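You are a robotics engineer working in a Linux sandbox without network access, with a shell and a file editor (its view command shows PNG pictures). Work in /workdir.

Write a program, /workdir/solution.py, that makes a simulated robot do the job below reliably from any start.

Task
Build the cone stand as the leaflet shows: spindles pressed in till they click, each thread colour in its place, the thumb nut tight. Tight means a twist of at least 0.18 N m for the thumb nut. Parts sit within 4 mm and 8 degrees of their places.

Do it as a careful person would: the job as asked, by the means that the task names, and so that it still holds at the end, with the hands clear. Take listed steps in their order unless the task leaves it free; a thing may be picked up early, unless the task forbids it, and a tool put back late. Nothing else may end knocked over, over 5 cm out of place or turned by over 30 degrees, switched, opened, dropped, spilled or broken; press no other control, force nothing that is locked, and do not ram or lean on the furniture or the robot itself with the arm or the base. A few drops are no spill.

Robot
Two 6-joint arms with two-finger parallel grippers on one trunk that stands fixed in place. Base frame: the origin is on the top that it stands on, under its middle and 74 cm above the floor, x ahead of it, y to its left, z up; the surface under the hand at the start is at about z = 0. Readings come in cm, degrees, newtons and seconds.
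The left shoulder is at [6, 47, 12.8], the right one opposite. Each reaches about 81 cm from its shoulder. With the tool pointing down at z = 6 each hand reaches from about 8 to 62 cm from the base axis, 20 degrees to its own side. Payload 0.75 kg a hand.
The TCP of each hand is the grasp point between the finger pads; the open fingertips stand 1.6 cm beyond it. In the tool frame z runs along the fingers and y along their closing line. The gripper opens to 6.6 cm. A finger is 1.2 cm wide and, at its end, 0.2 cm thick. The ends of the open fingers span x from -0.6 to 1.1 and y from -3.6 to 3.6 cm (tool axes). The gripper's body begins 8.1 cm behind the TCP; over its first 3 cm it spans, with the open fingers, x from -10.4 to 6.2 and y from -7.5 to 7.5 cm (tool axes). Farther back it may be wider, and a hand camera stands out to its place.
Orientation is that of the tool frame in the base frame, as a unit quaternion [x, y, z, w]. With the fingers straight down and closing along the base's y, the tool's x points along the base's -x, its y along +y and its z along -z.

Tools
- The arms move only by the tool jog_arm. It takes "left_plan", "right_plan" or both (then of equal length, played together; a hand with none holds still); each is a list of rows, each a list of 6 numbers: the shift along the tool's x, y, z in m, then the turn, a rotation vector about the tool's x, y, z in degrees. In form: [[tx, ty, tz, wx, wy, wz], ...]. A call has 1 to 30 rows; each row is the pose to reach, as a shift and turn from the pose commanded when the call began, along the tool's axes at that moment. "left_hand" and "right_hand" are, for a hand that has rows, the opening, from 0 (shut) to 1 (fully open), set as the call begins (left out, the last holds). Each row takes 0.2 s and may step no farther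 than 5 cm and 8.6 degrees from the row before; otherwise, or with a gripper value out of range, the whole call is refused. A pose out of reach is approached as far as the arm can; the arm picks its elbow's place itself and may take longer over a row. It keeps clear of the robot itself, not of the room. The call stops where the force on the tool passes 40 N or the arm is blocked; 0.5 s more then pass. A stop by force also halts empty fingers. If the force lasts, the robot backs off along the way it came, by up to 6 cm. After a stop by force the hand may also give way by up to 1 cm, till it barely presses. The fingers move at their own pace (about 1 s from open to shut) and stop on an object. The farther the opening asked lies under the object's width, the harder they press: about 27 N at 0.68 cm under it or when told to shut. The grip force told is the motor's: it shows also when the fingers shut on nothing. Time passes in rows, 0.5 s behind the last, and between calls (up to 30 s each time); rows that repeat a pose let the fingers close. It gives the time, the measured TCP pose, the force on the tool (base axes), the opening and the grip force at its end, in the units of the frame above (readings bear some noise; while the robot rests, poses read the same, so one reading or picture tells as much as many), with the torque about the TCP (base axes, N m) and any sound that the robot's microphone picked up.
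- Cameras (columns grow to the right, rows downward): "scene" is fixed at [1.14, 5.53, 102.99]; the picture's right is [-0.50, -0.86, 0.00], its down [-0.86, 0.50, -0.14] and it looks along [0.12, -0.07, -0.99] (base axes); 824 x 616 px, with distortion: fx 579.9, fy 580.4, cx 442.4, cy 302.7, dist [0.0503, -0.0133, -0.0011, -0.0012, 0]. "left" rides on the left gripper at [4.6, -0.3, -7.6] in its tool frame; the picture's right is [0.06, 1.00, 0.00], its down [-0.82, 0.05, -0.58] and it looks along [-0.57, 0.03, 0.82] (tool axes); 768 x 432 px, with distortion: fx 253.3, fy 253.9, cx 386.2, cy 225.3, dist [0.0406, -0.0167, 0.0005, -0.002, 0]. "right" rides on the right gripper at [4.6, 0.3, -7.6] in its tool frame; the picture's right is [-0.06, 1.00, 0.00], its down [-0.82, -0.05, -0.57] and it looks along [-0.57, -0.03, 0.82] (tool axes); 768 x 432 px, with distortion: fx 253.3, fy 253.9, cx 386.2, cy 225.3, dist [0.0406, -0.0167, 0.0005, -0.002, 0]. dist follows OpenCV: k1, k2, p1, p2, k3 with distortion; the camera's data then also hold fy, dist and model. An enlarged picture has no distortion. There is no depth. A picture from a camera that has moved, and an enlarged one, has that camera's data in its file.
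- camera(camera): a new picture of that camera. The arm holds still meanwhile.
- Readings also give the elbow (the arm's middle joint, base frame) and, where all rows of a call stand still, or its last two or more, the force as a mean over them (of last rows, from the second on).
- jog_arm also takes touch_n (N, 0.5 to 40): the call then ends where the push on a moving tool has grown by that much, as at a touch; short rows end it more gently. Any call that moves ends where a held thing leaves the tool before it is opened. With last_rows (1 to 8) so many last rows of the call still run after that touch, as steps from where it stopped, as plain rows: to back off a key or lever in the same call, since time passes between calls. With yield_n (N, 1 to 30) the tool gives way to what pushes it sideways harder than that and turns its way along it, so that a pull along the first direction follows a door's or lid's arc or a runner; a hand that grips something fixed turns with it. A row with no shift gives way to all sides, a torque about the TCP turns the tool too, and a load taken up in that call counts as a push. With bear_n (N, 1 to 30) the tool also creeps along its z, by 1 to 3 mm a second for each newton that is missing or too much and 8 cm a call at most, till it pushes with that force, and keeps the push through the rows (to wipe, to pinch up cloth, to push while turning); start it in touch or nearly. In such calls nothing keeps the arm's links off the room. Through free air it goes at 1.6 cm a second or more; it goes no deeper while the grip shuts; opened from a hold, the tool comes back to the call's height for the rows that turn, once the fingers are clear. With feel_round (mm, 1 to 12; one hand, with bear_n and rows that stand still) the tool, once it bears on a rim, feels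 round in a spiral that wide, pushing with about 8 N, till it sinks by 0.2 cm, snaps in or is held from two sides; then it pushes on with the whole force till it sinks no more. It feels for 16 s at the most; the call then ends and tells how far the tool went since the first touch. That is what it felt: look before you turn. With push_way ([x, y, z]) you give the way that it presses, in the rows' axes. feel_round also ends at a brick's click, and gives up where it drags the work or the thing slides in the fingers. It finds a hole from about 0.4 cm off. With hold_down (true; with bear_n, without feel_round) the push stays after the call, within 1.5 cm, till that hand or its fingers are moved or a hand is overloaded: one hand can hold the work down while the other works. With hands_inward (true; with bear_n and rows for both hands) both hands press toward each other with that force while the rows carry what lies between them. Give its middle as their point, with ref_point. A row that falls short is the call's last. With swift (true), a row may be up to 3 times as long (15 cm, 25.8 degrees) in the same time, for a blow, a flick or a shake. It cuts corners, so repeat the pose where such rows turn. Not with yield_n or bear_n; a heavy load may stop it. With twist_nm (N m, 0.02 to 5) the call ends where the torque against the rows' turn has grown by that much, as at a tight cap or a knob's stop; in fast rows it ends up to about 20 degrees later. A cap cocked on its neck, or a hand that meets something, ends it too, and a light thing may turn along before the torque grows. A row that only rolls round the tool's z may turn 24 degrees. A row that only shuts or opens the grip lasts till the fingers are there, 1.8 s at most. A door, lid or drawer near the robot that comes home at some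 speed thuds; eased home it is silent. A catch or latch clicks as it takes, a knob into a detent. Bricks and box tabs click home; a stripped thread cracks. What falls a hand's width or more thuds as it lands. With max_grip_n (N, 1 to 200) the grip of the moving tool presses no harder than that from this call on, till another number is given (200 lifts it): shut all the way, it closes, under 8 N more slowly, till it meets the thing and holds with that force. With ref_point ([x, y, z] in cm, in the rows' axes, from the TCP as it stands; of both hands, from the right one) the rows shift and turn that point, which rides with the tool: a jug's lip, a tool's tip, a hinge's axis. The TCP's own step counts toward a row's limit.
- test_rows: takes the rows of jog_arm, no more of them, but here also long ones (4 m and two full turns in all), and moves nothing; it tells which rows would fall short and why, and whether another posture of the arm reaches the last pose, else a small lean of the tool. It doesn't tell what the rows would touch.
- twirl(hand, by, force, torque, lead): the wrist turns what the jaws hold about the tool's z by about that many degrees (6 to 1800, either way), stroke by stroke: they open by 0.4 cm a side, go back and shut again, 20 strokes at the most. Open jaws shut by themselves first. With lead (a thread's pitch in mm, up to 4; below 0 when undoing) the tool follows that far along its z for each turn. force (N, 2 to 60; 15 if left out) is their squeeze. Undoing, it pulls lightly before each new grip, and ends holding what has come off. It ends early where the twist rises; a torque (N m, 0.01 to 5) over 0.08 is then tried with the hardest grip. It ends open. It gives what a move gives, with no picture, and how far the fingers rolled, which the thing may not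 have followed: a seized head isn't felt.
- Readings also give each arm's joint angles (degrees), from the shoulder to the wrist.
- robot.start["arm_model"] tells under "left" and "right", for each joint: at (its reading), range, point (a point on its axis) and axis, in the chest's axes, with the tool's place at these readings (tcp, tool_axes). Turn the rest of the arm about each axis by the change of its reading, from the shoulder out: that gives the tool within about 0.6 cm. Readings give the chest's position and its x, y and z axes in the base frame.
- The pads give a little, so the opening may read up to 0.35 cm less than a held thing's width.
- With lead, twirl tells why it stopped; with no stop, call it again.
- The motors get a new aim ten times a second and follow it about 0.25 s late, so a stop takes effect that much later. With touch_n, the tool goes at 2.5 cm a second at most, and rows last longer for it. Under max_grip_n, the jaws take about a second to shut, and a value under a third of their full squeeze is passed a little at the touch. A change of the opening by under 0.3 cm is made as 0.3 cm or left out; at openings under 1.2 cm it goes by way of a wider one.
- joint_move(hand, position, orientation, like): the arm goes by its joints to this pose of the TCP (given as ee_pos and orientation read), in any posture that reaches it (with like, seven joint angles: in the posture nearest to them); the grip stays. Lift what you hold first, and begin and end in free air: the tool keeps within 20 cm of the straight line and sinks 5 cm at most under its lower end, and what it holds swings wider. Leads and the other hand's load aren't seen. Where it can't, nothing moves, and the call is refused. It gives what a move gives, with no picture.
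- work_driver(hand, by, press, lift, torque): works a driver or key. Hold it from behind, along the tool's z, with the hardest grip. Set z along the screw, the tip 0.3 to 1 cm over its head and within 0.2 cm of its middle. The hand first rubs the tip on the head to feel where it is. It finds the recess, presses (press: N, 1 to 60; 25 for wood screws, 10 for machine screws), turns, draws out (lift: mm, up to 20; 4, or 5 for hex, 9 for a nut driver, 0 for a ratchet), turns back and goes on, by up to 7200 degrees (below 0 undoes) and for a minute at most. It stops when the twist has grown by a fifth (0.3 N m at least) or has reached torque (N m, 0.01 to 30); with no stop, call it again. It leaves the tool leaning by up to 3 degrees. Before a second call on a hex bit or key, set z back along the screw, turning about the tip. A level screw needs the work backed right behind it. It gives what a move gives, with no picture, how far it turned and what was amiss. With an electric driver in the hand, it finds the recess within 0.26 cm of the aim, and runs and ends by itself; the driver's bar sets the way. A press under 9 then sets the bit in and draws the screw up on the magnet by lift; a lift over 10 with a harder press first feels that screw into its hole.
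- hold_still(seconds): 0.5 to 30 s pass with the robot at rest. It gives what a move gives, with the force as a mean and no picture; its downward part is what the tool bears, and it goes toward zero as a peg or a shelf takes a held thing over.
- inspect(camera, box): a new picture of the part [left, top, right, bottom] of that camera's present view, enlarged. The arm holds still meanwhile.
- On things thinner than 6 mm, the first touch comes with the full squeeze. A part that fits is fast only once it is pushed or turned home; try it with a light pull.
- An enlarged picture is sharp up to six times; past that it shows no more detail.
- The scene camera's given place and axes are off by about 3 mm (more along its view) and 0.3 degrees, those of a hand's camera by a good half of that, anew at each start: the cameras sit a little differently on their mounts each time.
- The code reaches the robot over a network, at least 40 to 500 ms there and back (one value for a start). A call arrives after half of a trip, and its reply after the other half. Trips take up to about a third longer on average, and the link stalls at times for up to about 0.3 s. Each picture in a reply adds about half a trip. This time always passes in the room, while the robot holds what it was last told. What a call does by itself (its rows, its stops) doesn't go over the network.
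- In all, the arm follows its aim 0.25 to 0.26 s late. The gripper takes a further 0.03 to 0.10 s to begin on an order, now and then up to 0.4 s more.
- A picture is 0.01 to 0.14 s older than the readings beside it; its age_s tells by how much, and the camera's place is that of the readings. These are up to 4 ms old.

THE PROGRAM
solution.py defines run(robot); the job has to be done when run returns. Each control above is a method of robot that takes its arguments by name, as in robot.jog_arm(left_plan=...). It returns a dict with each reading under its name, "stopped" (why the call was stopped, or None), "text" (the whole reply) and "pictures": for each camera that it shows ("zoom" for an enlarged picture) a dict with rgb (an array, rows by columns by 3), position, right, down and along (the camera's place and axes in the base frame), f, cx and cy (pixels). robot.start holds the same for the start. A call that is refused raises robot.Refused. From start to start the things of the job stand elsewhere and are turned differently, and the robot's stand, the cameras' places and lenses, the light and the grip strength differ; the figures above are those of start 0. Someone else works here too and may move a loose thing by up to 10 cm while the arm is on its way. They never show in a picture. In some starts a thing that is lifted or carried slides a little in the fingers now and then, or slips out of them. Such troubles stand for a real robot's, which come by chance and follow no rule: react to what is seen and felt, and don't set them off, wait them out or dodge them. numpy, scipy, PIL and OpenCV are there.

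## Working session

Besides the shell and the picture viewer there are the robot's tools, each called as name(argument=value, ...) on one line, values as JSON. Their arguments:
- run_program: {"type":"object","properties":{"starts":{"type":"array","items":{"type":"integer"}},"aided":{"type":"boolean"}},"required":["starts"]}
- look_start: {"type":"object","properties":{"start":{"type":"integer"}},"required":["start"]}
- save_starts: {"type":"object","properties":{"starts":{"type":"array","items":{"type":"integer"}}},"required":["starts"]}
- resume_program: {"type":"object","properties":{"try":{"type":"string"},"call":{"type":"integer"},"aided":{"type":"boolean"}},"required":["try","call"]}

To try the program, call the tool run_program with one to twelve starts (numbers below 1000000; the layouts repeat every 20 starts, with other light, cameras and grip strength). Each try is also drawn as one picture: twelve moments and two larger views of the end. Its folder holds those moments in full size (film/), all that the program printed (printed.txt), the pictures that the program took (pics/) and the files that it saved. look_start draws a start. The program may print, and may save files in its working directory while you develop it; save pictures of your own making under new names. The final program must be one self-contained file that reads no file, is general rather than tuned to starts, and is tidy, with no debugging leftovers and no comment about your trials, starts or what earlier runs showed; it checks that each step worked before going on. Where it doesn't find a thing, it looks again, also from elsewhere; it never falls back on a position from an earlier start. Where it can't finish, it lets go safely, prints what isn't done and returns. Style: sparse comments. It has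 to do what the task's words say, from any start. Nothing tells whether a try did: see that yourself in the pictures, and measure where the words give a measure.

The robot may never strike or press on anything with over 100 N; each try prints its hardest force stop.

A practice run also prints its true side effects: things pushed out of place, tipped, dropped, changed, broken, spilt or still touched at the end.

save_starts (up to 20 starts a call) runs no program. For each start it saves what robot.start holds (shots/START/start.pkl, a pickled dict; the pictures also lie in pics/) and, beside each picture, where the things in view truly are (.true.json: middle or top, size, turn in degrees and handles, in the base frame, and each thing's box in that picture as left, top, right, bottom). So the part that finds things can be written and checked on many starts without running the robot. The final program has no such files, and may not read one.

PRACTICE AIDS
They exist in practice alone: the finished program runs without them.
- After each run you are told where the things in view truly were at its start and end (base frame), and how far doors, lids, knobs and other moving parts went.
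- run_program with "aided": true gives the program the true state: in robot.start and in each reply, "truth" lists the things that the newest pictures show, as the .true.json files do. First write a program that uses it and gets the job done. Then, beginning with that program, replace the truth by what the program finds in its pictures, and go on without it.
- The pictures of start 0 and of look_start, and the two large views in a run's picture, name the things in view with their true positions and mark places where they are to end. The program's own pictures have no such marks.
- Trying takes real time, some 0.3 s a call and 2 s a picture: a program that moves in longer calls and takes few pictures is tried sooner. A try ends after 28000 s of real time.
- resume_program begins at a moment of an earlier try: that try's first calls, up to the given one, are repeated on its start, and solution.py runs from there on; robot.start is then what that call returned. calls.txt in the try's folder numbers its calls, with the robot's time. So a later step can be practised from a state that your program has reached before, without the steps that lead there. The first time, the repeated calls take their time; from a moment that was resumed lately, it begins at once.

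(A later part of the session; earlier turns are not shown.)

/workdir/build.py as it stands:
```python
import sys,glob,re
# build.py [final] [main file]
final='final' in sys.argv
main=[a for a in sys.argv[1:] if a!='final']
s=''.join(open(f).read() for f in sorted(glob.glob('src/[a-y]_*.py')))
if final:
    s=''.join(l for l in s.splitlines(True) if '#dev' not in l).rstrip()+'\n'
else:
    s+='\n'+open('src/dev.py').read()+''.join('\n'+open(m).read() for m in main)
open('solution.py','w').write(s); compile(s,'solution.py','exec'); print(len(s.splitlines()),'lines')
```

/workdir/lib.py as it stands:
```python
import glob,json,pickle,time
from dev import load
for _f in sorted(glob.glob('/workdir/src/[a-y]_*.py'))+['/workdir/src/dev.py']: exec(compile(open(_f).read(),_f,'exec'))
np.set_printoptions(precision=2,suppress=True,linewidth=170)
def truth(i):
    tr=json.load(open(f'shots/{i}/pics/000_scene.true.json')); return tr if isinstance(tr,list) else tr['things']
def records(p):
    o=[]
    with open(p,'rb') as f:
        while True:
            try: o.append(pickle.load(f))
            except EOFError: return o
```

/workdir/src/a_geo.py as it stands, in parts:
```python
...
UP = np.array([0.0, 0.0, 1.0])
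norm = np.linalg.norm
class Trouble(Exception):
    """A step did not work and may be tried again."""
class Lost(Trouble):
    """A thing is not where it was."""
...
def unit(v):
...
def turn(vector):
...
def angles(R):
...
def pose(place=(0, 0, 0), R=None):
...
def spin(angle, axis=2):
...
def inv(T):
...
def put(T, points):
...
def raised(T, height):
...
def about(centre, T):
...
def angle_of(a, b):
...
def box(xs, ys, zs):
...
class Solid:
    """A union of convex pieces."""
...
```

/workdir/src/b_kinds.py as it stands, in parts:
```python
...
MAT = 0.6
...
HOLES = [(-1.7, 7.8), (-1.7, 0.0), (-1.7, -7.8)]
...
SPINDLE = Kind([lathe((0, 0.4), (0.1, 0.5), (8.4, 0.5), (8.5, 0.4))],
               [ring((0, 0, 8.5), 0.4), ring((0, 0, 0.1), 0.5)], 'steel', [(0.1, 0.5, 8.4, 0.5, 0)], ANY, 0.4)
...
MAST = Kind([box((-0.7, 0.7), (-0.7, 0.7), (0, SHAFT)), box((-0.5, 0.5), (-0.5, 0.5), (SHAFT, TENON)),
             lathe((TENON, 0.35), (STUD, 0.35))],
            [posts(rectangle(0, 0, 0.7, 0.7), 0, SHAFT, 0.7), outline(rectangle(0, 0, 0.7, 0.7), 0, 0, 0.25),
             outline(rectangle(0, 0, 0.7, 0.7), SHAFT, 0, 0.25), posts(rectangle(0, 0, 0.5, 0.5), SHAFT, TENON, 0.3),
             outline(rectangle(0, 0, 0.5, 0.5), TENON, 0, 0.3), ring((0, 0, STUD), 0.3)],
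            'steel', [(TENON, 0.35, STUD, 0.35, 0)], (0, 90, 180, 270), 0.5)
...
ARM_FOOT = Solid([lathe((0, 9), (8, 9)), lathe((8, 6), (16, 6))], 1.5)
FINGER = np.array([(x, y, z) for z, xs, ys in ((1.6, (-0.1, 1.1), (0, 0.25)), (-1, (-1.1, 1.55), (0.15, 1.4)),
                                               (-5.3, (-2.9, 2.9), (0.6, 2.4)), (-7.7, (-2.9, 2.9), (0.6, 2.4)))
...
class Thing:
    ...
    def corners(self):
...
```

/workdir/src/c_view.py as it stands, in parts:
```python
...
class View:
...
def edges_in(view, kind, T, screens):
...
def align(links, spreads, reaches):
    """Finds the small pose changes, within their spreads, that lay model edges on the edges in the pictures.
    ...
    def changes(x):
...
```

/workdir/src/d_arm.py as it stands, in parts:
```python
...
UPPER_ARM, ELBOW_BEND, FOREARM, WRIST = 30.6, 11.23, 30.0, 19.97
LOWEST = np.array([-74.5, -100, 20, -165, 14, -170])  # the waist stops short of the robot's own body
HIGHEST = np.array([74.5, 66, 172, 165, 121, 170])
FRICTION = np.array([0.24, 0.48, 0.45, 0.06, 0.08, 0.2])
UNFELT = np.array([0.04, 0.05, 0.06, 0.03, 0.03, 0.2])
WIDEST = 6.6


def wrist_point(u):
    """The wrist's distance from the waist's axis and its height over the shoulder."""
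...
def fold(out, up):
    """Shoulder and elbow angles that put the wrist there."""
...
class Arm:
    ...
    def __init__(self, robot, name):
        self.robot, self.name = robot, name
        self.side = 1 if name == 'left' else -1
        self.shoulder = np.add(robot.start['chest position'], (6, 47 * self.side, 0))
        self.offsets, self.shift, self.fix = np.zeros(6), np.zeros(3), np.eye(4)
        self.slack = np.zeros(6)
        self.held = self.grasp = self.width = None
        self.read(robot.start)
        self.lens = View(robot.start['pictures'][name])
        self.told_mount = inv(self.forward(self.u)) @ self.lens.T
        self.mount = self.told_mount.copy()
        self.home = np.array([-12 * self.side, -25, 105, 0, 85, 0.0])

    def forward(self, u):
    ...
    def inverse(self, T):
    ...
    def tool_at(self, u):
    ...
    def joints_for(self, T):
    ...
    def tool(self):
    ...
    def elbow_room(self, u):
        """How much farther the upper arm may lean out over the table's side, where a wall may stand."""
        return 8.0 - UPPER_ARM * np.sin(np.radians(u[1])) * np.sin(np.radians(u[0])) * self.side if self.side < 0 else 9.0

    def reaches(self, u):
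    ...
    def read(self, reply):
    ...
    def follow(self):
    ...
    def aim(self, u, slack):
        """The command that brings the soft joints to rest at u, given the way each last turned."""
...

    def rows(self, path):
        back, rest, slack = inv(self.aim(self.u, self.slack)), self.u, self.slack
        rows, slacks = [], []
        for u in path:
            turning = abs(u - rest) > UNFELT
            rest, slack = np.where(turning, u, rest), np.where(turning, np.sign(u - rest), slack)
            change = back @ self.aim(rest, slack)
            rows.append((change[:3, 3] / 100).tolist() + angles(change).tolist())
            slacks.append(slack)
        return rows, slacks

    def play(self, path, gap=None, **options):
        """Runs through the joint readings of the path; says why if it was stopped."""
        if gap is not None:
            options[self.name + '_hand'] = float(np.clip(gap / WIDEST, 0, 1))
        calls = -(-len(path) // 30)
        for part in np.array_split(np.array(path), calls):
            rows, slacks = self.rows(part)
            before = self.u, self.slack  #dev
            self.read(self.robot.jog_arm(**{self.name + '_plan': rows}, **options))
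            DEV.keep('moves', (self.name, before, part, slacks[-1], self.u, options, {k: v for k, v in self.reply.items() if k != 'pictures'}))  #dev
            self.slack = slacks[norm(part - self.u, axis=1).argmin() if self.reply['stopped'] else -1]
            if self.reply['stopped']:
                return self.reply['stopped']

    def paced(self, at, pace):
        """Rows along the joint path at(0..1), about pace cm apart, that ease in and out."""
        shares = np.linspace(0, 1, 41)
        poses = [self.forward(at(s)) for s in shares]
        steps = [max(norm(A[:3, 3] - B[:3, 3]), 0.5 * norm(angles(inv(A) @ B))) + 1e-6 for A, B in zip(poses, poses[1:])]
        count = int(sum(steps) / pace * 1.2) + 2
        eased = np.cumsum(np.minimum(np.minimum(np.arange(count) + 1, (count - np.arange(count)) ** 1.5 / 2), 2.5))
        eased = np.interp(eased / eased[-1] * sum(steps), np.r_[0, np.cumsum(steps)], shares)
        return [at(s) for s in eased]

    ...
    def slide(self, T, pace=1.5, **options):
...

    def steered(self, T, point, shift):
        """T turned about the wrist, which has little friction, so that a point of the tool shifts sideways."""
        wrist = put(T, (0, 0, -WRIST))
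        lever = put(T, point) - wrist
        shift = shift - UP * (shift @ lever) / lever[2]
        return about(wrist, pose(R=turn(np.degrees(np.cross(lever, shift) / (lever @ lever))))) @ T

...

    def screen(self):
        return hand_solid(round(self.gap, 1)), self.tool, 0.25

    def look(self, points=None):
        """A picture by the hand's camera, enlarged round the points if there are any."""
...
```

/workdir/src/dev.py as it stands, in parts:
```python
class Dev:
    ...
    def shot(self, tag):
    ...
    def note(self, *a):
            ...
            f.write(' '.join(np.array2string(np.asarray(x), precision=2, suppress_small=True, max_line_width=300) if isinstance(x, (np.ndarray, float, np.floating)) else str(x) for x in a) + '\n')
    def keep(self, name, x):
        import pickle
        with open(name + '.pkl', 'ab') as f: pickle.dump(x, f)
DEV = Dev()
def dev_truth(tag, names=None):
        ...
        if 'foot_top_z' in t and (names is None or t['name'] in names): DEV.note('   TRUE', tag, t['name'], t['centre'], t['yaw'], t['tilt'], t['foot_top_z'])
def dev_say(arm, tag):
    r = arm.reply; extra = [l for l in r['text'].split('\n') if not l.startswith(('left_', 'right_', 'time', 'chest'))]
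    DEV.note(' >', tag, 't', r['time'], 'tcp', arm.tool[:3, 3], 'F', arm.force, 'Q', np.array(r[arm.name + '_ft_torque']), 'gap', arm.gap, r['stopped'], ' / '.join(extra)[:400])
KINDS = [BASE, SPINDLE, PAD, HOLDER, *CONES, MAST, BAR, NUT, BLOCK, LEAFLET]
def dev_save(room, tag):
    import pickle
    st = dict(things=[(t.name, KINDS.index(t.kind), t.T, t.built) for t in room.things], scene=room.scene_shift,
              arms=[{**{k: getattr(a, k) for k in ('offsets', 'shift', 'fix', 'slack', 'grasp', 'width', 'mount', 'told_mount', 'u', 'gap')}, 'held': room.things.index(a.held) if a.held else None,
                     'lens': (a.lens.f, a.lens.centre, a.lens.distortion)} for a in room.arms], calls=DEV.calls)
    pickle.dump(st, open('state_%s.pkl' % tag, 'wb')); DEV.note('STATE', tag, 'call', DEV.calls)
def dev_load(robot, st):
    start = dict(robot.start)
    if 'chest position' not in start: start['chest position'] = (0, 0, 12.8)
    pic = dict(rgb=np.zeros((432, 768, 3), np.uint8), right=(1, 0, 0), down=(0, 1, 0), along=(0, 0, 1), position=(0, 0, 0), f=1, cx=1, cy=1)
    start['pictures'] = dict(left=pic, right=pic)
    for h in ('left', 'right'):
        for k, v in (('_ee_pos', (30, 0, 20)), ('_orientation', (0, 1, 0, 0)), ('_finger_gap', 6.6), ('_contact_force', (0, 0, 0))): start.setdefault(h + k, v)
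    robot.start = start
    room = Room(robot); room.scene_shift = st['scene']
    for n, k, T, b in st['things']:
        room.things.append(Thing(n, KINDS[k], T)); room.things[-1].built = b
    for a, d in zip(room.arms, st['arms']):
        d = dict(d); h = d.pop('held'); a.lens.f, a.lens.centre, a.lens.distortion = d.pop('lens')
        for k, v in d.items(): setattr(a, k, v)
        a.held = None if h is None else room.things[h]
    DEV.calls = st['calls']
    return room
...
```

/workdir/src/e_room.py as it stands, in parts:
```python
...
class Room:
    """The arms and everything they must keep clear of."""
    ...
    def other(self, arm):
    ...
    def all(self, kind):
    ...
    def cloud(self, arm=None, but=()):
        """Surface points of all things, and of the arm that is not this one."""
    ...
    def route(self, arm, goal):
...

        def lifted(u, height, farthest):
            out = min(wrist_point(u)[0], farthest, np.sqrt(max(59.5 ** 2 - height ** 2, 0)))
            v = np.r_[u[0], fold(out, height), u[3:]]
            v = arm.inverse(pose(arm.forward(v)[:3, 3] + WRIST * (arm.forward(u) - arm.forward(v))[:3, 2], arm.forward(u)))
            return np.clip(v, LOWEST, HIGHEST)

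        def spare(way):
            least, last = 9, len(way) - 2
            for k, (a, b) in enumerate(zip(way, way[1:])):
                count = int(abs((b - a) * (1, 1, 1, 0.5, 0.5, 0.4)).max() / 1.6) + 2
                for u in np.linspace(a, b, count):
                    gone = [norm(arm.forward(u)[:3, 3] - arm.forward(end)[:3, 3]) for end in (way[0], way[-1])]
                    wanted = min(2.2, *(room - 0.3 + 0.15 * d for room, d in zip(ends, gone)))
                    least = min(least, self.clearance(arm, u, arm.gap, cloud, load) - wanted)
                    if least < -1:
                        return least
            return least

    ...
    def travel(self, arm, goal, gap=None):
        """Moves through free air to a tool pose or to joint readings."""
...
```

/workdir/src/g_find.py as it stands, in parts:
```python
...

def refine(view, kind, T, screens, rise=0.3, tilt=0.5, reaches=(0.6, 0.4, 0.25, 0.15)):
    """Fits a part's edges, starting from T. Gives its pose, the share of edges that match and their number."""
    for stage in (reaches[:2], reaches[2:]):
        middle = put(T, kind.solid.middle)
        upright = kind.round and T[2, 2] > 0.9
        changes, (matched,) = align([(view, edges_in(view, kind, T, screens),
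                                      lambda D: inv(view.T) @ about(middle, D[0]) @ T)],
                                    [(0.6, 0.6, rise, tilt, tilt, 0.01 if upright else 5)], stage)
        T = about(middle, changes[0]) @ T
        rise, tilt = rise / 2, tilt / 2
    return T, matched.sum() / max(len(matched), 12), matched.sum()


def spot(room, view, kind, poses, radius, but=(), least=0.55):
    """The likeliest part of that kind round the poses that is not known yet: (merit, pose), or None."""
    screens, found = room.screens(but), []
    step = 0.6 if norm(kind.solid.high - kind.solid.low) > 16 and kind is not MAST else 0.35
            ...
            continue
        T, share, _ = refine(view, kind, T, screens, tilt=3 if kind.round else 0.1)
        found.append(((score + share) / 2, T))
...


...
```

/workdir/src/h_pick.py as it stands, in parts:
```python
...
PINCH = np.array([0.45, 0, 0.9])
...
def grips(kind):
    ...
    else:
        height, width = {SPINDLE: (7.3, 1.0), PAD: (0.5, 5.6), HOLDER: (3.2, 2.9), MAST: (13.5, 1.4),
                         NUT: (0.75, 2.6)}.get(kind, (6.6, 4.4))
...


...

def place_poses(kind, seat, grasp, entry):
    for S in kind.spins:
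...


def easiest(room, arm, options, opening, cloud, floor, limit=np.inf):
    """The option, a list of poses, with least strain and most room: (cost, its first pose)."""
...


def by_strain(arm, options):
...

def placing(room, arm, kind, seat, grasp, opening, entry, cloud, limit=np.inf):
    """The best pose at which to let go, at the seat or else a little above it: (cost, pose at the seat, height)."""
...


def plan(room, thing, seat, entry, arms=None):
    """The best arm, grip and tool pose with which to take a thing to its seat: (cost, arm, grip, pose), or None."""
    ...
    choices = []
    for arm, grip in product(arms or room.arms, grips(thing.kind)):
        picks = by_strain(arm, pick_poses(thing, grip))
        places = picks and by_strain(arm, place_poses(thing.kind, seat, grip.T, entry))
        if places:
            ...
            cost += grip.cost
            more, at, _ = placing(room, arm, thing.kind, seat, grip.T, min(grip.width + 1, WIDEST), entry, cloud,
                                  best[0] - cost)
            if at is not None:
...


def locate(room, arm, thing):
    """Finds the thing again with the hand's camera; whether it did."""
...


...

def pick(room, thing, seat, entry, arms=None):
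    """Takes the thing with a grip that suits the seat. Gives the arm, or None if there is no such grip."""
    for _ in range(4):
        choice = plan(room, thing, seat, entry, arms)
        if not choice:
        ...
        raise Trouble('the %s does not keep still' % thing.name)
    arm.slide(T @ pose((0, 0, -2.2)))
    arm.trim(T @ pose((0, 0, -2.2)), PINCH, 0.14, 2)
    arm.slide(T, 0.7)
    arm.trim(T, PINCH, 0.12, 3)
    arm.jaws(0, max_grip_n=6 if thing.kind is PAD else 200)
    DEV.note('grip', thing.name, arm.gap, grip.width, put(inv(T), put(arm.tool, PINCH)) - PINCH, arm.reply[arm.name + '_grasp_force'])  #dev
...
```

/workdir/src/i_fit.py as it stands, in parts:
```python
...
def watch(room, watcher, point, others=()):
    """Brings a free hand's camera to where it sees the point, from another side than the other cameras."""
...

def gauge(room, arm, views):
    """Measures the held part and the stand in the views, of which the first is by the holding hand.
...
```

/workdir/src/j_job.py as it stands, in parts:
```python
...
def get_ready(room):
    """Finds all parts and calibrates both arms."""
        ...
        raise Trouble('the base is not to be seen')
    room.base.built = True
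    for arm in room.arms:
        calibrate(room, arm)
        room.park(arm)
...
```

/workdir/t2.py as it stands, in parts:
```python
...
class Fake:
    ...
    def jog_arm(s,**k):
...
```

```bash
cd /workdir; python3 - <<'E'
p='src/d_arm.py'; s=open(p).read()
s=s.replace("""UNFELT = np.array([0.04, 0.05, 0.06, 0.03, 0.03, 0.2])
""","""UNFELT = np.array([0.04, 0.05, 0.06, 0.03, 0.03, 0.2])
GIVE = np.array([0, 0.19, 0.28, 0, 0, 0])  # degrees for each N m
""")
s=s.replace("""        self.held = self.grasp = self.width = None
        self.read""","""        self.held = self.grasp = self.width = self.pushed = None
        self.read""")
s=s.replace("""        return 8.0 - UPPER_ARM * np.sin(np.radians(u[1])) * np.sin(np.radians(u[0])) * self.side if self.side < 0 else 9.0
""","""        return 8 + UPPER_ARM * np.sin(np.radians(u[1])) * np.sin(np.radians(u[0])) * (self.side < 0)
""")
s=s.replace("lean out over the table's side, where a wall may stand","lean out toward the wall on the right")
a=s.index("    def rows(self, path):"); b=s.index("    def paced(")
s=s[:a]+'''    def rows(self, path):
        rest, slack = self.u if self.pushed is None else self.pushed, self.slack
        back = inv(self.aim(rest, slack))
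        rows, slacks = [], []
        for u in path:
            turning = abs(u - rest) > UNFELT
            rest, slack = np.where(turning, u, rest), np.where(turning, np.sign(u - rest), slack)
            change = back @ self.aim(rest, slack)
            rows.append((change[:3, 3] / 100).tolist() + angles(change).tolist())
            slacks.append(slack)
        return rows, slacks

    def play(self, path, gap=None, touching=False, **options):
        """Runs through the joint readings of the path; says why if it was stopped.

        A touching tool may end short of the path's end, and the next move sets out from that end.
        """
        if gap is not None:
            options[self.name + '_hand'] = float(np.clip(gap / WIDEST, 0, 1))
        for part in np.array_split(np.array(path), -(-len(path) // 30)):
            rows, slacks = self.rows(part)
            before = self.u, self.slack  #dev
            self.read(self.robot.jog_arm(**{self.name + '_plan': rows}, **options))
            DEV.keep('moves', (self.name, before, part, slacks[-1], self.u, options, {k: v for k, v in self.reply.items() if k != 'pictures'}))  #dev
            DEV.heard(self)  #dev
            stopped = self.reply['stopped']
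            self.slack = slacks[norm(part - self.u, axis=1).argmin() if stopped else -1]
            self.pushed = part[-1] if touching and not stopped else None
            if stopped:
                return stopped

'''+s[b:]
a=s.index("    def steered("); b=s.index("    def screen(")
s=s[:a]+'''    def rates(self, point):
        """How a point of the tool shifts and how the tool turns for a degree of each joint."""
        T = self.tool
        moved = [self.tool_at(self.u + step) for step in 0.1 * np.eye(6)]
        return np.array([np.r_[put(M, point) - put(T, point), angles(M @ inv(T))] for M in moved]).T / 0.1

    def steered(self, T, point):
        """Readings that put a point of the tool where it is at T, if possible without the sticky waist and elbow."""
        miss = np.r_[put(T, point) - put(self.tool, point), angles(T @ inv(self.tool))]
        rates, weights = self.rates(point) * (0, 1, 0, 1, 1, 1), np.repeat((200, 1), 3)
        step = np.linalg.lstsq(rates * weights[:, None], miss * weights, rcond=None)[0]
        return self.u + step if norm((miss - rates @ step)[3:]) < 2 else self.joints_for(T)

    def trim(self, T, point, within=0.04, tries=4):
        """Brings a point of the tool onto its place at T, in height only roughly."""
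        for _ in range(tries):
            miss = put(T, point) - put(self.tool, point)
            DEV.note('  trim', miss, angles(T @ inv(self.tool)))  #dev
            if norm(miss[:2]) < within and abs(miss[2]) < 0.2:
                break
            self.play([self.steered(raised(T, -miss[2] * (abs(miss[2]) < 0.2)), point)] * 2)

    def sink(self, T, point, rows=5):
        """A short, true move that may end in touch."""
        self.play(np.linspace(self.u, self.steered(T, point), rows + 1)[1:], touching=True)

    def bear(self, T, point, newtons):
        """Presses straight down with a point of the tool, which keeps its place at T but for the height."""
        u = self.joints_for(raised(T, put(self.tool, point)[2] - put(T, point)[2]))
        u = u - GIVE * newtons * np.degrees(self.rates(point)[2]) / 100
        self.play(np.linspace(self.u if self.pushed is None else self.pushed, u, 4)[1:], touching=True)

    def jaws(self, gap, **options):
        touching = self.pushed is not None
        self.play([self.pushed if touching else self.u] * 3, gap, touching, **options)

'''+s[b:]
open(p,'w').write(s)

p='src/g_find.py'; s=open(p).read()
a=s.index("def refine("); b=s.index("def spot(")
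s=s[:a]+'''def refine(view, kind, T, screens, rise=0.3, tilt=0.5, reaches=(0.6, 0.4, 0.25, 0.15)):
    """Fits a part's edges, starting from T. Gives its pose, the share of edges that match and their number."""
    middle = put(T, kind.solid.middle)
    changes, (matched,) = align([(view, edges_in(view, kind, T, screens), lambda D: inv(view.T) @ about(middle, D[0]) @ T)],
                                [(0.6, 0.6, rise, tilt, tilt, 0.01 if kind.round and T[2, 2] > 0.9 else 5)], reaches)
    return about(middle, changes[0]) @ T, matched.sum() / max(len(matched), 12), matched.sum()


'''+s[b:]
s=s.replace("T, share, _ = refine(view, kind, T, screens, tilt=3 if kind.round else 0.1)","T, share, _ = refine(view, kind, T, screens, 0.05, 0.1) if kind is SPINDLE else refine(view, kind, T, screens, 0.3, 3 if kind.round else 0.1)")
open(p,'w').write(s)

p='src/h_pick.py'; s=open(p).read()
s=s.replace("{SPINDLE: (7.3, 1.0)","{SPINDLE: (6.0, 1.0)")
a=s.index("def place_poses("); b=s.index("def easiest(")
s=s[:a]+'''class Seat:
    """Where a part goes: its pose on a carrier, and how far it slides on from the mouth."""

    def __init__(self, carrier, place, entry, drops=(0.0,)):
        self.carrier, self.place, self.entry, self.drops = carrier, place, entry, drops

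    @property
    def T(self):
        return self.carrier.T @ self.place

    def above(self, T, height):
        return pose(height * self.carrier.T[:3, 2]) @ T

    def height_of(self, thing):
        return (thing.T[:3, 3] - self.T[:3, 3]) @ self.carrier.T[:3, 2]


def place_poses(kind, seat, grasp, drop=0.0):
    """The seated poses of the tool, each with the poses that it passes."""
    for S in kind.spins:
        T = seat.T @ S @ grasp
        yield seat.above(T, drop), seat.above(T, seat.entry + 2), seat.above(T, drop) @ pose((0, 0, -4))


'''+s[b:]
a=s.index("def placing("); b=s.index("def plan(")
s=s[:a]+'''def placing(room, arm, kind, seat, grasp, opening, cloud, limit=np.inf):
    """The best way to seat a part: (cost, the tool's seated pose, the height over it at which to let go)."""
    best = limit, None, 0
    for drop in seat.drops:
        options = by_strain(arm, place_poses(kind, seat, grasp, drop))
        cost, T = easiest(room, arm, options, opening, cloud, MAT - 0.2, best[0] - drop)
        if T is not None:
            best = cost + drop, seat.above(T, -drop), drop
    return best


'''+s[b:]
s=s.replace("def plan(room, thing, seat, entry, arms=None):","def plan(room, thing, seat):").replace("product(arms or room.arms,","product(room.arms,")
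s=s.replace("place_poses(thing.kind, seat, grip.T, entry))","place_poses(thing.kind, seat, grip.T))")
s=s.replace("""min(grip.width + 1, WIDEST), entry, cloud,
                                  best[0] - cost)""","""min(grip.width + 1, WIDEST), cloud, best[0] - cost)""")
a=s.index("def locate("); b=s.index("def pick(")
s=s[:a]+'''def settled(view, kind, T, floor):
    """The level pose on the floor that looks most like T from the camera."""
    middle = put(T, kind.solid.middle)
    if T[2, 2] > 0.8 or not kind.round:
        axis = T[:3, abs(T[2, :3]).argmax()]
        axis = axis * np.sign(axis[2])
        T = about(middle, pose(R=turn(unit(np.cross(axis, UP)) * angle_of(axis, UP)))) @ T
    ray = middle - view.T[:3, 3]
    return pose(ray * (floor - put(T, kind.solid.corners)[:, 2].min()) / ray[2]) @ T


def locate(room, arm, thing):
    """Finds the thing again with the hand's camera; whether it did."""
    kind, screens, floor = thing.kind, room.screens([thing]), thing.corners[:, 2].min()
    for radius in (2.5, 13):
        near = (thing.corners[:, None] + box((-2.5, 2.5), (-2.5, 2.5), (0,))).reshape(-1, 3)
        view = arm.look(near if radius < 5 else None)
        poses = [thing.T] + [thing.T @ about(kind.solid.middle, spin(180, 0))] * (kind is MAST)
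        found = spot(room, view, kind, poses, radius, [thing], 0.5)
        if found:
            slim, reaches = kind in (SPINDLE, MAST), (0.4, 0.25, 0.12, 0.08)
            T, share, _ = refine(view, kind, settled(view, kind, found[1], floor), screens, 0.05 if slim else 0.2, 0.1, reaches)
            tilted, better, _ = refine(view, kind, found[1], screens, 0.4, 8, reaches)
            DEV.note('locate', thing.name, found[0], np.array([share, better]), 'moved', (T - thing.T)[:3, 3], 'z', T[2, 3], 'free', angle_of(tilted[:3, 2], UP), (tilted - T)[:3, 3])  #dev
            if better > share + 0.07 and not slim:
                T, share = tilted, better
            refine(view, kind, T, screens, 0.01, 0.01, (0.08,)); DEV.shot(thing.name)  #dev
            if share > 0.5:
                thing.T = T
                return True
    return False


'''+s[b:]
s=s.replace("def pick(room, thing, seat, entry, arms=None):","def pick(room, thing, seat):").replace("plan(room, thing, seat, entry, arms)","plan(room, thing, seat)")
s=s.replace("""    arm.slide(T @ pose((0, 0, -2.2)))
    arm.trim(T @ pose((0, 0, -2.2)), PINCH, 0.14, 2)
    arm.slide(T, 0.7)
    arm.trim(T, PINCH, 0.12, 3)
""","""    arm.slide(T @ pose((0, 0, -2.2)))
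    arm.trim(T @ pose((0, 0, -2.2)), PINCH, 0.2, 1)
    arm.slide(T, 0.7)
    arm.trim(T, PINCH, 0.1, 3)
""")
open(p,'w').write(s)

p='src/i_fit.py'; s=open(p).read()
a=s.index("def gauge(")
s=s[:a]+'''def gauge(room, arm, carrier, views, scales=(1, 0.4)):
    """Measures the held part and its carrier in the views, one by each hand.

    Gives the share of the part's edges that matched, and that of the stand's.
    """
    part, base, arms = arm.held, room.base, (arm, room.other(arm))
    marks = [base] + [carrier] * (carrier is not base)
    for scale in scales:
        tools, in_hand = [each.tool for each in arms], inv(arm.grasp)

        def stand(D, thing):
            T = about(thing.T[:3, 3], D[2]) @ thing.T if thing in marks[1:] else thing.T
            return about(base.T[:3, 3], D[1]) @ T

        def camera(D, k):
            return tools[k] @ D[3 + k] @ arms[k].mount

        def link(k, thing):
            edges = edges_in(views[k], thing.kind, thing.T, room.screens([thing]))
            if thing is part:
                return views[k], edges, lambda D: inv(camera(D, k)) @ tools[0] @ D[3] @ about(PINCH, D[0]) @ in_hand
            return views[k], edges, lambda D: inv(camera(D, k)) @ stand(D, thing)

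        spreads = [(0.25, 0.06, 0.25, 0.7, 3, 0.7), (0.1, 0.1, 0.005, 0.01, 0.01, 0.3),
                   (0.03, 0.03, 0.03, 1.5, 1.5, 0.01 if carrier.kind.round else 2)]
        spreads += [(0.25, 0.25, 0.2, 0.5, 0.5, 0.5)] * len(views)
        links = [link(k, thing) for thing in [part] + marks for k in range(len(views))]
        D, matched = align(links, scale * np.array(spreads), scale * np.array([0.6, 0.45, 0.3, 0.22]))
        if scale < 1: DEV.shot('gauge ' + part.name)  #dev
        DEV.note('  gauge slip', D[0][:3, 3], angles(D[0]), 'base', D[1][:2, 3], 'post', angles(D[2]), 'tool', D[3][:3, 3], angles(D[3]), ' '.join('%d/%d' % (m.sum(), len(m)) for m in matched))  #dev
        for thing, T in [(thing, stand(D, thing)) for thing in room.things if thing.built]:
            thing.T = T
        for k, view in enumerate(views):
            view.T, arms[k].fix = camera(D, k), arms[k].fix @ D[3 + k]
        arm.grasp = inv(about(PINCH, D[0]) @ in_hand)
        arm.follow()
    return [np.concatenate(found).sum() / max(sum(map(len, found)), 15)
            for found in (matched[:len(views)], matched[len(views):])]


def check_hold(arm):
    if arm.held and arm.gap < arm.width - 0.45:
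        thing, arm.held = arm.held, None
        raise Lost(thing)


def line_up(room, arm, seat):
    """Brings the held part over its seat. Gives its turn on the seat and the height at which to let go."""
    part, watcher = arm.held, room.other(arm)
    for _ in range(4):
        _, T, drop = placing(room, arm, part.kind, seat, arm.grasp, min(arm.width + 1, WIDEST), room.cloud(but=[part]))
        if T is None:
            raise Trouble('the %s cannot be fitted as it is held' % part.name)
        turned = inv(seat.T) @ T @ inv(arm.grasp)
        room.travel(arm, seat.above(T, seat.entry + 1.8))
        check_hold(arm)
        mouth = put(seat.T, seat.entry * UP)
        views = [arm.look()]
        if watch(room, watcher, mouth, [views[0].T[:3, 3] - mouth]):
            near = mouth + box((-6, 6), (-6, 6), (-2, 6))
            views.append(watcher.look(np.vstack([near, room.base.corners]) if mouth[2] < 15 else near))
        shares = gauge(room, arm, seat.carrier, views)
        off = inv(seat.above(seat.T @ turned @ arm.grasp, seat.entry + 1.8)) @ arm.tool
        DEV.note('lined', part.name, np.array(shares), off[:3, 3], angles(off), 'release', drop)  #dev
        if min(shares) > 0.4 and norm(off[:3, 3]) < 1.2 and norm(angles(off)) < 5:
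            return turned, drop
    raise Trouble('the %s does not show over its place' % part.name)


def enter(room, arm, seat, depth=0.8):
    """Leads the held part's foot through the mouth. Gives the tool's seated pose and the height at which to let go."""
    part, watcher = arm.held, room.other(arm)
    for aside in 0.12 * np.array([(0, 0, 0), (0, 0, 0), (1, 1, 0), (-1, -1, 0), (1, -1, 0), (-1, 1, 0)]):
        turned, drop = line_up(room, arm, seat)

        def goal(height):
            return seat.above(seat.T @ pose(aside) @ turned @ arm.grasp, seat.entry + height)

        arm.slide(goal(0.9), 0.6)
        arm.trim(goal(0.5), inv(arm.grasp)[:3, 3], 0.1, 2)
        near = put(seat.T, seat.entry * UP) + box((-4, 4), (-4, 4), (-2, 4))
        gauge(room, arm, seat.carrier, [arm.look(near), watcher.look(near)], (0.4,))
        foot = inv(arm.grasp)[:3, 3]
        arm.trim(goal(0.45), foot)
        arm.sink(goal(-depth), foot)
        sunk = seat.entry - seat.height_of(part)
        DEV.note('enter', part.name, 'sunk', sunk, put(inv(seat.T), part.T[:3, 3])[:2], 'F', arm.force)  #dev
        if sunk > 0.5 * depth:
            return goal(-seat.entry), drop
        arm.slide(goal(1.8), 0.8)
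    raise Trouble('the %s does not go in' % part.name)


def press(arm, T, point, forces, travel):
    """Presses down ever harder till it clicks or has gone too far; whether it clicked."""
    for newtons in forces:
        arm.bear(T, point, newtons)
        dev_say(arm, 'press %d' % newtons)  #dev
        if any(sound in arm.reply['text'] for sound in ('snap', 'click')):
            return True
        if arm.reply['stopped'] or put(arm.tool, point)[2] < put(T, point)[2] - travel:
            break
    return False


def let_go(arm, back=4):
    thing, arm.held = arm.held, None
    if arm.pushed is not None:
        arm.play(np.linspace(arm.pushed, arm.u, 4)[1:])
    arm.jaws(min(arm.width + 1.1, WIDEST))
    arm.slide(arm.tool @ pose((0, 0, -back)), 1.0)
    return thing


'''
open(p,'w').write(s)

p='src/dev.py'; s=open(p).read()
s=s.replace("""    def keep(self""","""    def heard(self, arm):
        extra = [l for l in arm.reply['text'].split('\\n') if not l.startswith(('left_', 'right_', 'time', 'chest')) and 'joints allow' not in l]
        if extra: self.note('  !!', arm.name, 'call', self.calls, ' / '.join(extra)[:200])
    def keep(self""")
a=s.index("def dev_say"); b=s.index("KINDS =")
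s=s[:a]+'''def dev_say(arm, tag):
    DEV.note(' >', tag, 'tcp', arm.tool[:3, 3], 'tilt', angles(arm.tool @ spin(180, 1)), 'F', arm.force, 'gap', arm.gap)
'''+s[b:]
s=s.replace("'u', 'gap')}","'u', 'gap', 'pushed')}")
open(p,'w').write(s)
E
cat > m_exp.py <<'E'
@dev_guard
def run(robot):
    room = Room(robot)
    DEV.note('missing', get_ready(room)); dev_save(room, 'ready')
    base = room.base; L, R = room.arms
    for n, hole in enumerate(sorted(HOLES, key=lambda h: put(base.T, (*h, 0))[1])):
        seat = Seat(base, pose((*hole, 0.8)), 1.2)
        thing = min((t for t in room.all(SPINDLE) if not t.built), key=lambda t: t.T[1, 3])
        arm = pick(room, thing, seat)
        T, h = enter(room, arm, seat)
        ok = press(arm, T, inv(arm.grasp)[:3, 3], (6, 10, 14, 18, 22, 26, 30), 0.8)
        DEV.note('foot', put(inv(base.T), thing.T[:3, 3]), ok)
        let_go(arm); thing.built = True; thing.T = seat.T
        arm.look(); dev_truth('done', ['steel spindle'])
    dev_save(room, 'spindles')
E
python3 build.py m_exp.py; cat t2.py
```

```text
1392 lines
from lib import *
exec(open('m_data.py').read())
class Fake:
    def __init__(s,i):
        s.start=pickle.load(open(f'shots/{i}/start.pkl','rb')); s.i=i; s.r=dict(s.start); s.r['stopped']=None; s.r['text']=''; s.n=0;s.rows=0
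        s.T={h:pose(s.r[h+'_ee_pos'],Rotation.from_quat(s.r[h+'_orientation']).as_matrix()) for h in('left','right')}
        s.X={h:inv(s.T[h])@View(s.start['pictures'][h]).T for h in s.T}
    def jog_arm(s,**k):
        s.n+=1
        for h in s.T:
            if h+'_plan' in k:
                P=[np.eye(4)]+[pose(np.array(r[:3])*100,turn(r[3:])) for r in k[h+'_plan']]; s.rows+=len(P)-1
                assert len(P)<=31
                for A,B in zip(P,P[1:]): assert norm(A[:3,3]-B[:3,3])<5 and norm(angles(inv(A)@B))<8.6,(norm(A[:3,3]-B[:3,3]),norm(angles(inv(A)@B)))
                s.T[h]=s.T[h]@P[-1]; s.r[h+'_ee_pos']=s.T[h][:3,3]; s.r[h+'_orientation']=Rotation.from_matrix(s.T[h][:3,:3]).as_quat()
        return dict(s.r)
    def camera(s,camera):
        p=dict(s.start['pictures'][camera])
        if camera!='scene':
            T=s.T[camera]@s.X[camera]; p.update(position=T[:3,3],right=T[:3,0],down=T[:3,1],along=T[:3,2])
        return dict(pictures={camera:p,'zoom':p},truth=truth(s.i))
    def inspect(s,camera,box): return s.camera(camera)
    def test_rows(s,**k): return dict(text='')
import os; os.makedirs('/tmp/w',exist_ok=True)
def find_camera(room,arm,view,base,slack,_f=find_camera):
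    T=view.T.copy(); _f(room,arm,view,base,slack); return T,np.ones(100,bool)
import lib; lib.find_camera=find_camera
for i in (0,3,17):
    os.chdir('/workdir'); f=Fake(i); tr=truth(i); f.camera_=f.camera
    globals()['truth']=(lambda tr,old:lambda j:tr if j==i else old(j))(tr,truth)
    os.chdir('/tmp/w'); t=time.time(); run(f); print(i,f.n,f.rows,time.time()-t)
```

```bash
cd /workdir; python3 - <<'E'
p='src/e_room.py'; s=open(p).read()
a=s.index("        def lifted("); b=s.index("        def spare(")
s=s[:a]+'''        def lifted(u, height, farthest):
            out = min(wrist_point(u)[0], farthest, np.sqrt(max(59.5 ** 2 - height ** 2, 0)))
            while arm.elbow_room(np.r_[u[0], fold(out, height)]) < 0.5:
                out += 1
            shift = put(spin(u[0]), (out - wrist_point(u)[0], 0, height - wrist_point(u)[1]))
            return np.clip(arm.inverse(pose(shift) @ arm.forward(u)), LOWEST, HIGHEST)

'''+s[b:]
s=s.replace("least, last = 9, len(way) - 2\n            for k, (a, b) in enumerate(zip(way, way[1:])):","least = 9\n            for a, b in zip(way, way[1:]):")
open(p,'w').write(s)
p='src/b_kinds.py'; s=open(p).read()
s=s.replace("FINGER = np.array","CLUTTER = Solid([box((22, 48), (-60, -40), (0, 8))], 1.5)  # the table past the mat's right end is not free\nFINGER = np.array")
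open(p,'w').write(s)
p='src/j_job.py'; s=open(p).read()
s=s.replace("    room.base.built = True\n","    room.base.built = True\n    room.furniture.append((CLUTTER, pose(room.base.middle * (0, 1, 0))))\n")
open(p,'w').write(s)
p='src/dev.py'; s=open(p).read()
s=s.replace("scene=room.scene_shift,","scene=room.scene_shift, clutter=room.furniture[-1][1],").replace("room.scene_shift = st['scene']","room.scene_shift = st['scene']; room.furniture.append((CLUTTER, st['clutter']))")
open(p,'w').write(s)
E
python3 - <<'E'
from lib import *
print([round([t['centre'][1] for t in truth(i) if t['name']=='cone stand base'][0]-[t['centre'][1] for t in truth(i) if t['name']=='thread guide bar'][0],1) for i in range(20)])
E
cat > notes.sh <<'E'
#!/bin/bash
# notes.sh run [egrep-exclude]
grep -Ev "${2:-^found|^cal|^fingers|^offsets}" /workdir/runs/$1/notes.txt | sed -E 's/ +/ /g; s/\[ /[/g; s/ \]/]/g; s/0\.([0-9])/.\1/g' | cut -c1-${3:-200}
E
chmod +x notes.sh; sed -i 's/s\/0\\.(\[0-9\])\/.\\1\/g/s\/([^0-9])0\\.([0-9])\/\\1.\\2\/g/' notes.sh; cat notes.sh; python3 build.py m_exp.py
```

```text
[-0.3, 0.0, 0.1, 0.0, -0.2, 0.0, 0.0, 0.3, 0.1, 0.0, 2.0, 0.2, 0.4, 0.0, 0.5, 0.0, 0.0, -0.2, 0.0, -0.5]
#!/bin/bash
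# notes.sh run [egrep-exclude]
grep -Ev "${2:-^found|^cal|^fingers|^offsets}" /workdir/runs/$1/notes.txt | sed -E 's/ +/ /g; s/\[ /[/g; s/ \]/]/g; s/([^0-9])0\.([0-9])/\1.\2/g' | cut -c1-${3:-200}
1395 lines
```

run_program(starts=[19,3], aided=true)

```text
start 19: the program ran to its end; ended at 141 s after 117 calls; force stops 0; side effects: cs pin2 is still touched; picture: runs/010_start19/film.png
truly, at the start (base frame, cm): cone stand base middle [33.2, -2.7, 3.3], turned -91.0 degrees; foam pad middle [46.4, 24.3, 1.0], turned -27.0 degrees; cone holder middle [16.0, -22.2, 2.9], turned 57.0 degrees; thread cone middle [32.1, -19.7, 5.4], turned -161.0 degrees; foam pad middle [29.2, 16.3, 1.1], turned -90.0 degrees; cone holder middle [23.5, -26.6, 2.9], turned -74.0 degrees; thread cone middle [43.1, -21.1, 5.4], turned -80.0 degrees; foam pad middle [35.5, 29.9, 1.1], turned -144.0 degrees; cone holder middle [16.7, -32.9, 2.9], turned 153.0 degrees; thread cone middle [30.5, -32.6, 5.4], turned 174.0 degrees; square mast middle [42.7, -1.8, 2.0], turned 14.0 degrees; thread guide bar middle [17.2, -2.2, 1.2], turned 90.0 degrees; steel spindle middle [19.7, 25.3, 5.4], turned 90.0 degrees; steel spindle middle [19.7, 20.5, 5.4], turned 90.0 degrees; steel spindle middle [19.7, 15.7, 5.4], turned 90.0 degrees; thumb nut middle [35.8, 13.5, 1.4], turned -105.0 degrees
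truly, at the end (base frame, cm): cone stand base middle [33.2, -2.7, 3.3], turned -91.0 degrees; foam pad middle [46.4, 24.3, 1.0], turned -27.0 degrees; cone holder middle [16.0, -22.2, 2.9], turned 57.0 degrees; thread cone middle [32.1, -19.7, 5.4], turned -161.0 degrees; foam pad middle [29.2, 16.3, 1.1], turned -90.0 degrees; cone holder middle [23.5, -26.6, 2.9], turned -74.0 degrees; thread cone middle [43.1, -21.1, 5.4], turned -80.0 degrees; foam pad middle [35.5, 29.9, 1.1], turned -144.0 degrees; cone holder middle [16.7, -32.9, 2.9], turned 153.0 degrees; thread cone middle [30.5, -32.6, 5.4], turned 174.0 degrees; square mast middle [42.7, -1.8, 2.0], turned 11.0 degrees; thread guide bar middle [17.2, -2.2, 1.2], turned 90.0 degrees; steel spindle middle [19.7, 25.4, 5.4], turned 90.0 degrees; steel spindle middle [19.7, 20.6, 5.4], turned 90.0 degrees; steel spindle middle [31.0, -10.4, 8.5], turned 89.0 degrees; thumb nut middle [35.8, 13.5, 1.4], turned -105.0 degrees
CRASH Trouble('the spindle does not go in')

start 3: the program ran to its end; ended at 82 s after 33 calls; force stops 0; side effects: none; picture: runs/010_start3/film.png
truly, at the start (base frame, cm): cone stand base middle [36.2, -2.2, 3.3], turned -90.0 degrees; foam pad middle [35.9, 26.8, 1.1], turned 155.0 degrees; cone holder middle [28.5, -27.3, 2.9], turned 114.0 degrees; thread cone middle [32.0, -19.3, 5.4], turned -90.0 degrees; foam pad middle [34.9, 17.4, 1.1], turned -77.0 degrees; cone holder middle [11.8, -33.6, 2.3], turned 32.0 degrees; thread cone middle [38.9, -20.8, 5.4], turned 179.0 degrees; foam pad middle [44.5, 31.8, 0.8], turned 93.0 degrees; cone holder middle [31.7, -33.8, 2.9], turned -136.0 degrees; thread cone middle [41.2, -31.6, 5.4], turned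 17.0 degrees; square mast middle [47.7, -1.8, 2.0], turned 39.0 degrees; thread guide bar middle [22.2, -2.2, 1.2], turned 90.0 degrees; steel spindle middle [24.7, 25.3, 5.4], turned 90.0 degrees; steel spindle middle [24.7, 20.5, 5.4], turned 90.0 degrees; steel spindle middle [24.7, 15.7, 5.4], turned 90.0 degrees; thumb nut middle [43.2, 16.3, 1.4], turned 90.0 degrees
truly, at the end (base frame, cm): cone stand base middle [36.2, -2.2, 3.3], turned -90.0 degrees; foam pad middle [35.9, 26.8, 1.1], turned 155.0 degrees; cone holder middle [28.5, -27.3, 2.9], turned 114.0 degrees; thread cone middle [32.0, -19.3, 5.4], turned -90.0 degrees; foam pad middle [34.9, 17.4, 1.1], turned -77.0 degrees; cone holder middle [11.8, -33.6, 2.3], turned 32.0 degrees; thread cone middle [38.9, -20.8, 5.4], turned 179.0 degrees; foam pad middle [44.5, 31.8, 0.8], turned 93.0 degrees; cone holder middle [31.7, -33.8, 2.9], turned -136.0 degrees; thread cone middle [41.2, -31.6, 5.4], turned 17.0 degrees; square mast middle [47.7, -1.8, 2.0], turned 39.0 degrees; thread guide bar middle [22.2, -2.2, 1.2], turned 90.0 degrees; steel spindle middle [24.7, 25.3, 5.4], turned 90.0 degrees; steel spindle middle [24.7, 20.5, 5.4], turned 90.0 degrees; steel spindle middle [24.7, 15.7, 5.4], turned 90.0 degrees; thumb nut middle [43.2, 16.3, 1.4], turned 90.0 degrees
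CRASH Lost('the spindle is not where it was')
```

```bash
cd /workdir; ./notes.sh 010_start19 | head -62; ./notes.sh 010_start3 | head -12; ls runs/010_start3 runs/010_start3/pics | tr '\n' ' '
```

```text
missing []
STATE ready call 25
plan spindle left .79 tilt 20. [-65.69 -6. 129.46 -3.36 36.78 10.74]
locate spindle .94 [.94 .96] moved [.12 -.03 -.03] z 1.2 free 2. [.02 -.04 -.35]
 trim [.06 -.09 -.04] [-.4 -.12 -.02]
 trim [0. .12 .07] [.36 .13 -.04]
 trim [.19 .02 .09] [.31 -.08 .25]
 trim [-.01 -.02 .09] [.24 .38 .07]
grip spindle .86 1. [-.07 .09 .06] 32.9
watch 3.26
 gauge slip [0. -0. .1] [.43 .64 -.16] base [-.01 -.02] post [0. 0. 0.] tool [.01 .14 .03] [.7 .17 .03] 45/49 36/37 80/86 205/217
 gauge slip [-0. 0. -0.] [.03 -.1 -.01] base [0. -.01] post [0. 0. 0.] tool [-0. -0. 0.] [.02 .01 -.01] 41/50 36/37 71/85 181/217
lined spindle [.89 .83] [.08 .52 .11] [.81 .66 -0.] release 0.
 trim [.13 .07 -.39] [.09 -.65 -.29]
 trim [-.01 -.1 .28] [-.59 -.09 .05]
 gauge slip [.04 .01 .02] [-.07 -.06 .03] base [-0. -.01] post [0. 0. 0.] tool [-.02 .02 -.04] [.19 .04 -.01] 35/35 37/37 42/46 143/163
 trim [-.02 -.03 -.35] [-.35 -.13 .08]
 trim [-.06 .19 -.05] [.05 -.08 .23]
 trim [.05 -.21 .32] [-1.06 -.41 .18]
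 trim [.11 -.03 .44] [-.44 -.5 .12]
enter spindle sunk -.18 [.22 -.29] F [1.9 -1.5 1.]
watch 1.7
 gauge slip [-.04 -0. -.02] [.05 .37 -.02] base [0. -0.] post [0. 0. 0.] tool [.07 .01 .02] [-.04 -.38 .01] 50/50 32/39 64/64 203/219
 gauge slip [0. 0. -0.] [0. -.11 -0.] base [0. -0.] post [0. 0. 0.] tool [0. -0. -0.] [-0. -.03 0.] 43/50 27/39 61/65 185/219
lined spindle [.79 .87] [.08 -.02 -.05] [.04 .08 -.12] release 0.
 trim [.01 -0. -.47] [.12 -.05 -.06]
 trim [-.04 .04 -.49] [.27 -.03 -.06]
 gauge slip [.03 .01 .03] [-.09 -.03 .04] base [-0. -0.] post [0. 0. 0.] tool [-.02 .01 -0.] [.13 -0. .02] 34/35 34/39 38/41 133/156
 trim [-.03 .04 -.05] [.06 -.16 .15]
 trim [-.09 .03 -.02] [.12 -.27 .22]
 trim [-.01 -.25 .38] [-.68 -.55 .25]
 trim [-.09 .22 .18] [.47 -.4 .15]
enter spindle sunk -.08 [.06 -.12] F [.1 1.1 .9]
watch 1.69
 gauge slip [-.03 -.01 -.03] [-.02 0. .01] base [-0. -0.] post [0. 0. 0.] tool [.04 .01 -.03] [-.08 -.29 .03] 49/50 30/39 61/61 203/219
 gauge slip [0. 0. 0.] [-.03 .06 .01] base [0. -0.] post [0. 0. 0.] tool [0. 0. 0.] [.01 -.02 -0.] 42/49 30/39 57/62 188/219
lined spindle [.82 .87] [-.08 -.07 -.18] [-.33 -.52 .24] release 0.
 trim [.07 .08 -.57] [.24 .32 -.16]
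 trim [-.01 -.04 -.42] [.11 .18 .02]
 gauge slip [.01 .01 .03] [-.03 .02 .01] base [0. -0.] post [0. 0. 0.] tool [-.01 -.01 .01] [.16 .07 .03] 35/35 32/39 44/45 143/164
 trim [-.13 .19 -.28] [.38 .32 .02]
 trim [.12 -.3 .52] [-1.04 -.45 .1]
 trim [.09 -.12 -.05] [-.56 -.36 .21]
 trim [-.01 .02 -.15] [-.27 -.16 .18]
enter spindle sunk .04 [.46 -.21] F [.2 1.2 5.1]
watch 1.69
 gauge slip [-.02 -.01 -.02] [.14 .75 -.06] base [-.01 -0.] post [0. 0. 0.] tool [.03 .05 -.03] [-.05 -.13 -0.] 48/50 33/39 61/61 197/218
 gauge slip [0. 0. -0.] [.01 .02 -0.] base [0. -.01] post [0. 0. 0.] tool [0. 0. .01] [.02 .01 0.] 43/50 30/39 56/60 183/218
lined spindle [.82 .86] [-.12 .04 -.15] [-.16 .52 .18] release 0.
 trim [.03 -.1 -.3] [-.28 -.46 -.01]
 trim [.05 -.11 -.31] [-.12 -.44 -.02]
 gauge slip [.03 .01 .02] [-.11 .06 .04] base [0. 0.] post [0. 0. 0.] tool [-.03 -.04 .03] [.12 .04 .09] 33/35 36/39 37/42 132/157
 trim [.03 -.07 .01] [-.47 -.32 .15]
 trim [.04 .14 0.] [.03 -.45 .22]
 trim [-.09 -.1 .04] [-.53 -.07 .06]
 trim [-.11 .06 .3] [-.27 -.09 .13]
enter spindle sunk -.14 [-.1 -.4] F [-2. 5.7 -1.]
watch 1.69
 gauge slip [-.04 -.01 .01] [.07 .18 -.03] base [-0. .01] post [0. 0. 0.] tool [-.01 .01 -.03] [-.24 -.14 -.02] 49/50 31/39 61/61 202/219
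 gauge slip [0. 0. -0.] [0. .04 -0.] base [0. -0.] post [0. 0. 0.] tool [-0. 0. 0.] [-.02 -.01 -.02] 44/50 29/39 55/61 185/219
lined spindle [.82 .86] [-.26 .02 -.22] [-.36 -.46 -.18] release 0.
 trim [0. -.13 -.5] [.03 .17 -.14]
missing []
STATE ready call 25
plan spindle right .98 tilt 28. [70.91 47.43 47.91 5.74 59.42 -5.65]
locate spindle .65 [.4 .43] moved [-2.33 -1.1 -0.] z 1.28 free .75 [-.07 -.02 0.]
locate spindle .73 [.6 .6] moved [-2.31 -1.11 -0.] z 1.28 free .7 [-.06 -.08 0.]
plan spindle right .98 tilt 28. [70.3 43.64 54.95 14.62 57.85 -24.71]
locate spindle .9 [1. .96] moved [2.25 1.31 -0.] z 1.28 free 2.24 [.04 .17 -.02]
plan spindle right 1.02 tilt 28. [71.03 47.97 46.88 5.67 59.9 -5.49]
locate spindle .65 [.44 .61] moved [-.26 3.51 .01] z 1.29 free 2.11 [.19 .7 .07]
locate spindle .61 [.41 .43] moved [-.42 1.95 -0.] z 1.27 free .41 [.04 .13 -.14]
CRASH Traceback (most recent call last):
 File "solution.py", line 1376, in run
runs/010_start3: cal.pkl calls.txt f001_spindle_0.jpg f002_spindle_0.jpg f003_spindle_0.jpg f004_spindle_0.jpg f005_spindle_0.jpg film film.png moves.pkl notes.txt pics printed.txt solution.py state_ready.pkl  runs/010_start3/pics: 000_left.json 000_left.png 000_right.json 000_right.png 000_scene.json 000_scene.png 004_scene.json 004_scene.png 007_left.json 007_left.png 009_left.json 009_left.png 012_left.json 012_left.png 014_left.json 014_left.png 017_left.json 017_left.png 021_right.json 021_right.png 023_right.json 023_right.png 026_right.json 026_right.png 028_right.json 028_right.png 031_right.json 031_right.png 035_zoom.json 035_zoom.png 036_right.json 036_right.png 038_zoom.json 038_zoom.png 041_zoom.json 041_zoom.png 042_right.json 042_right.png 
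```

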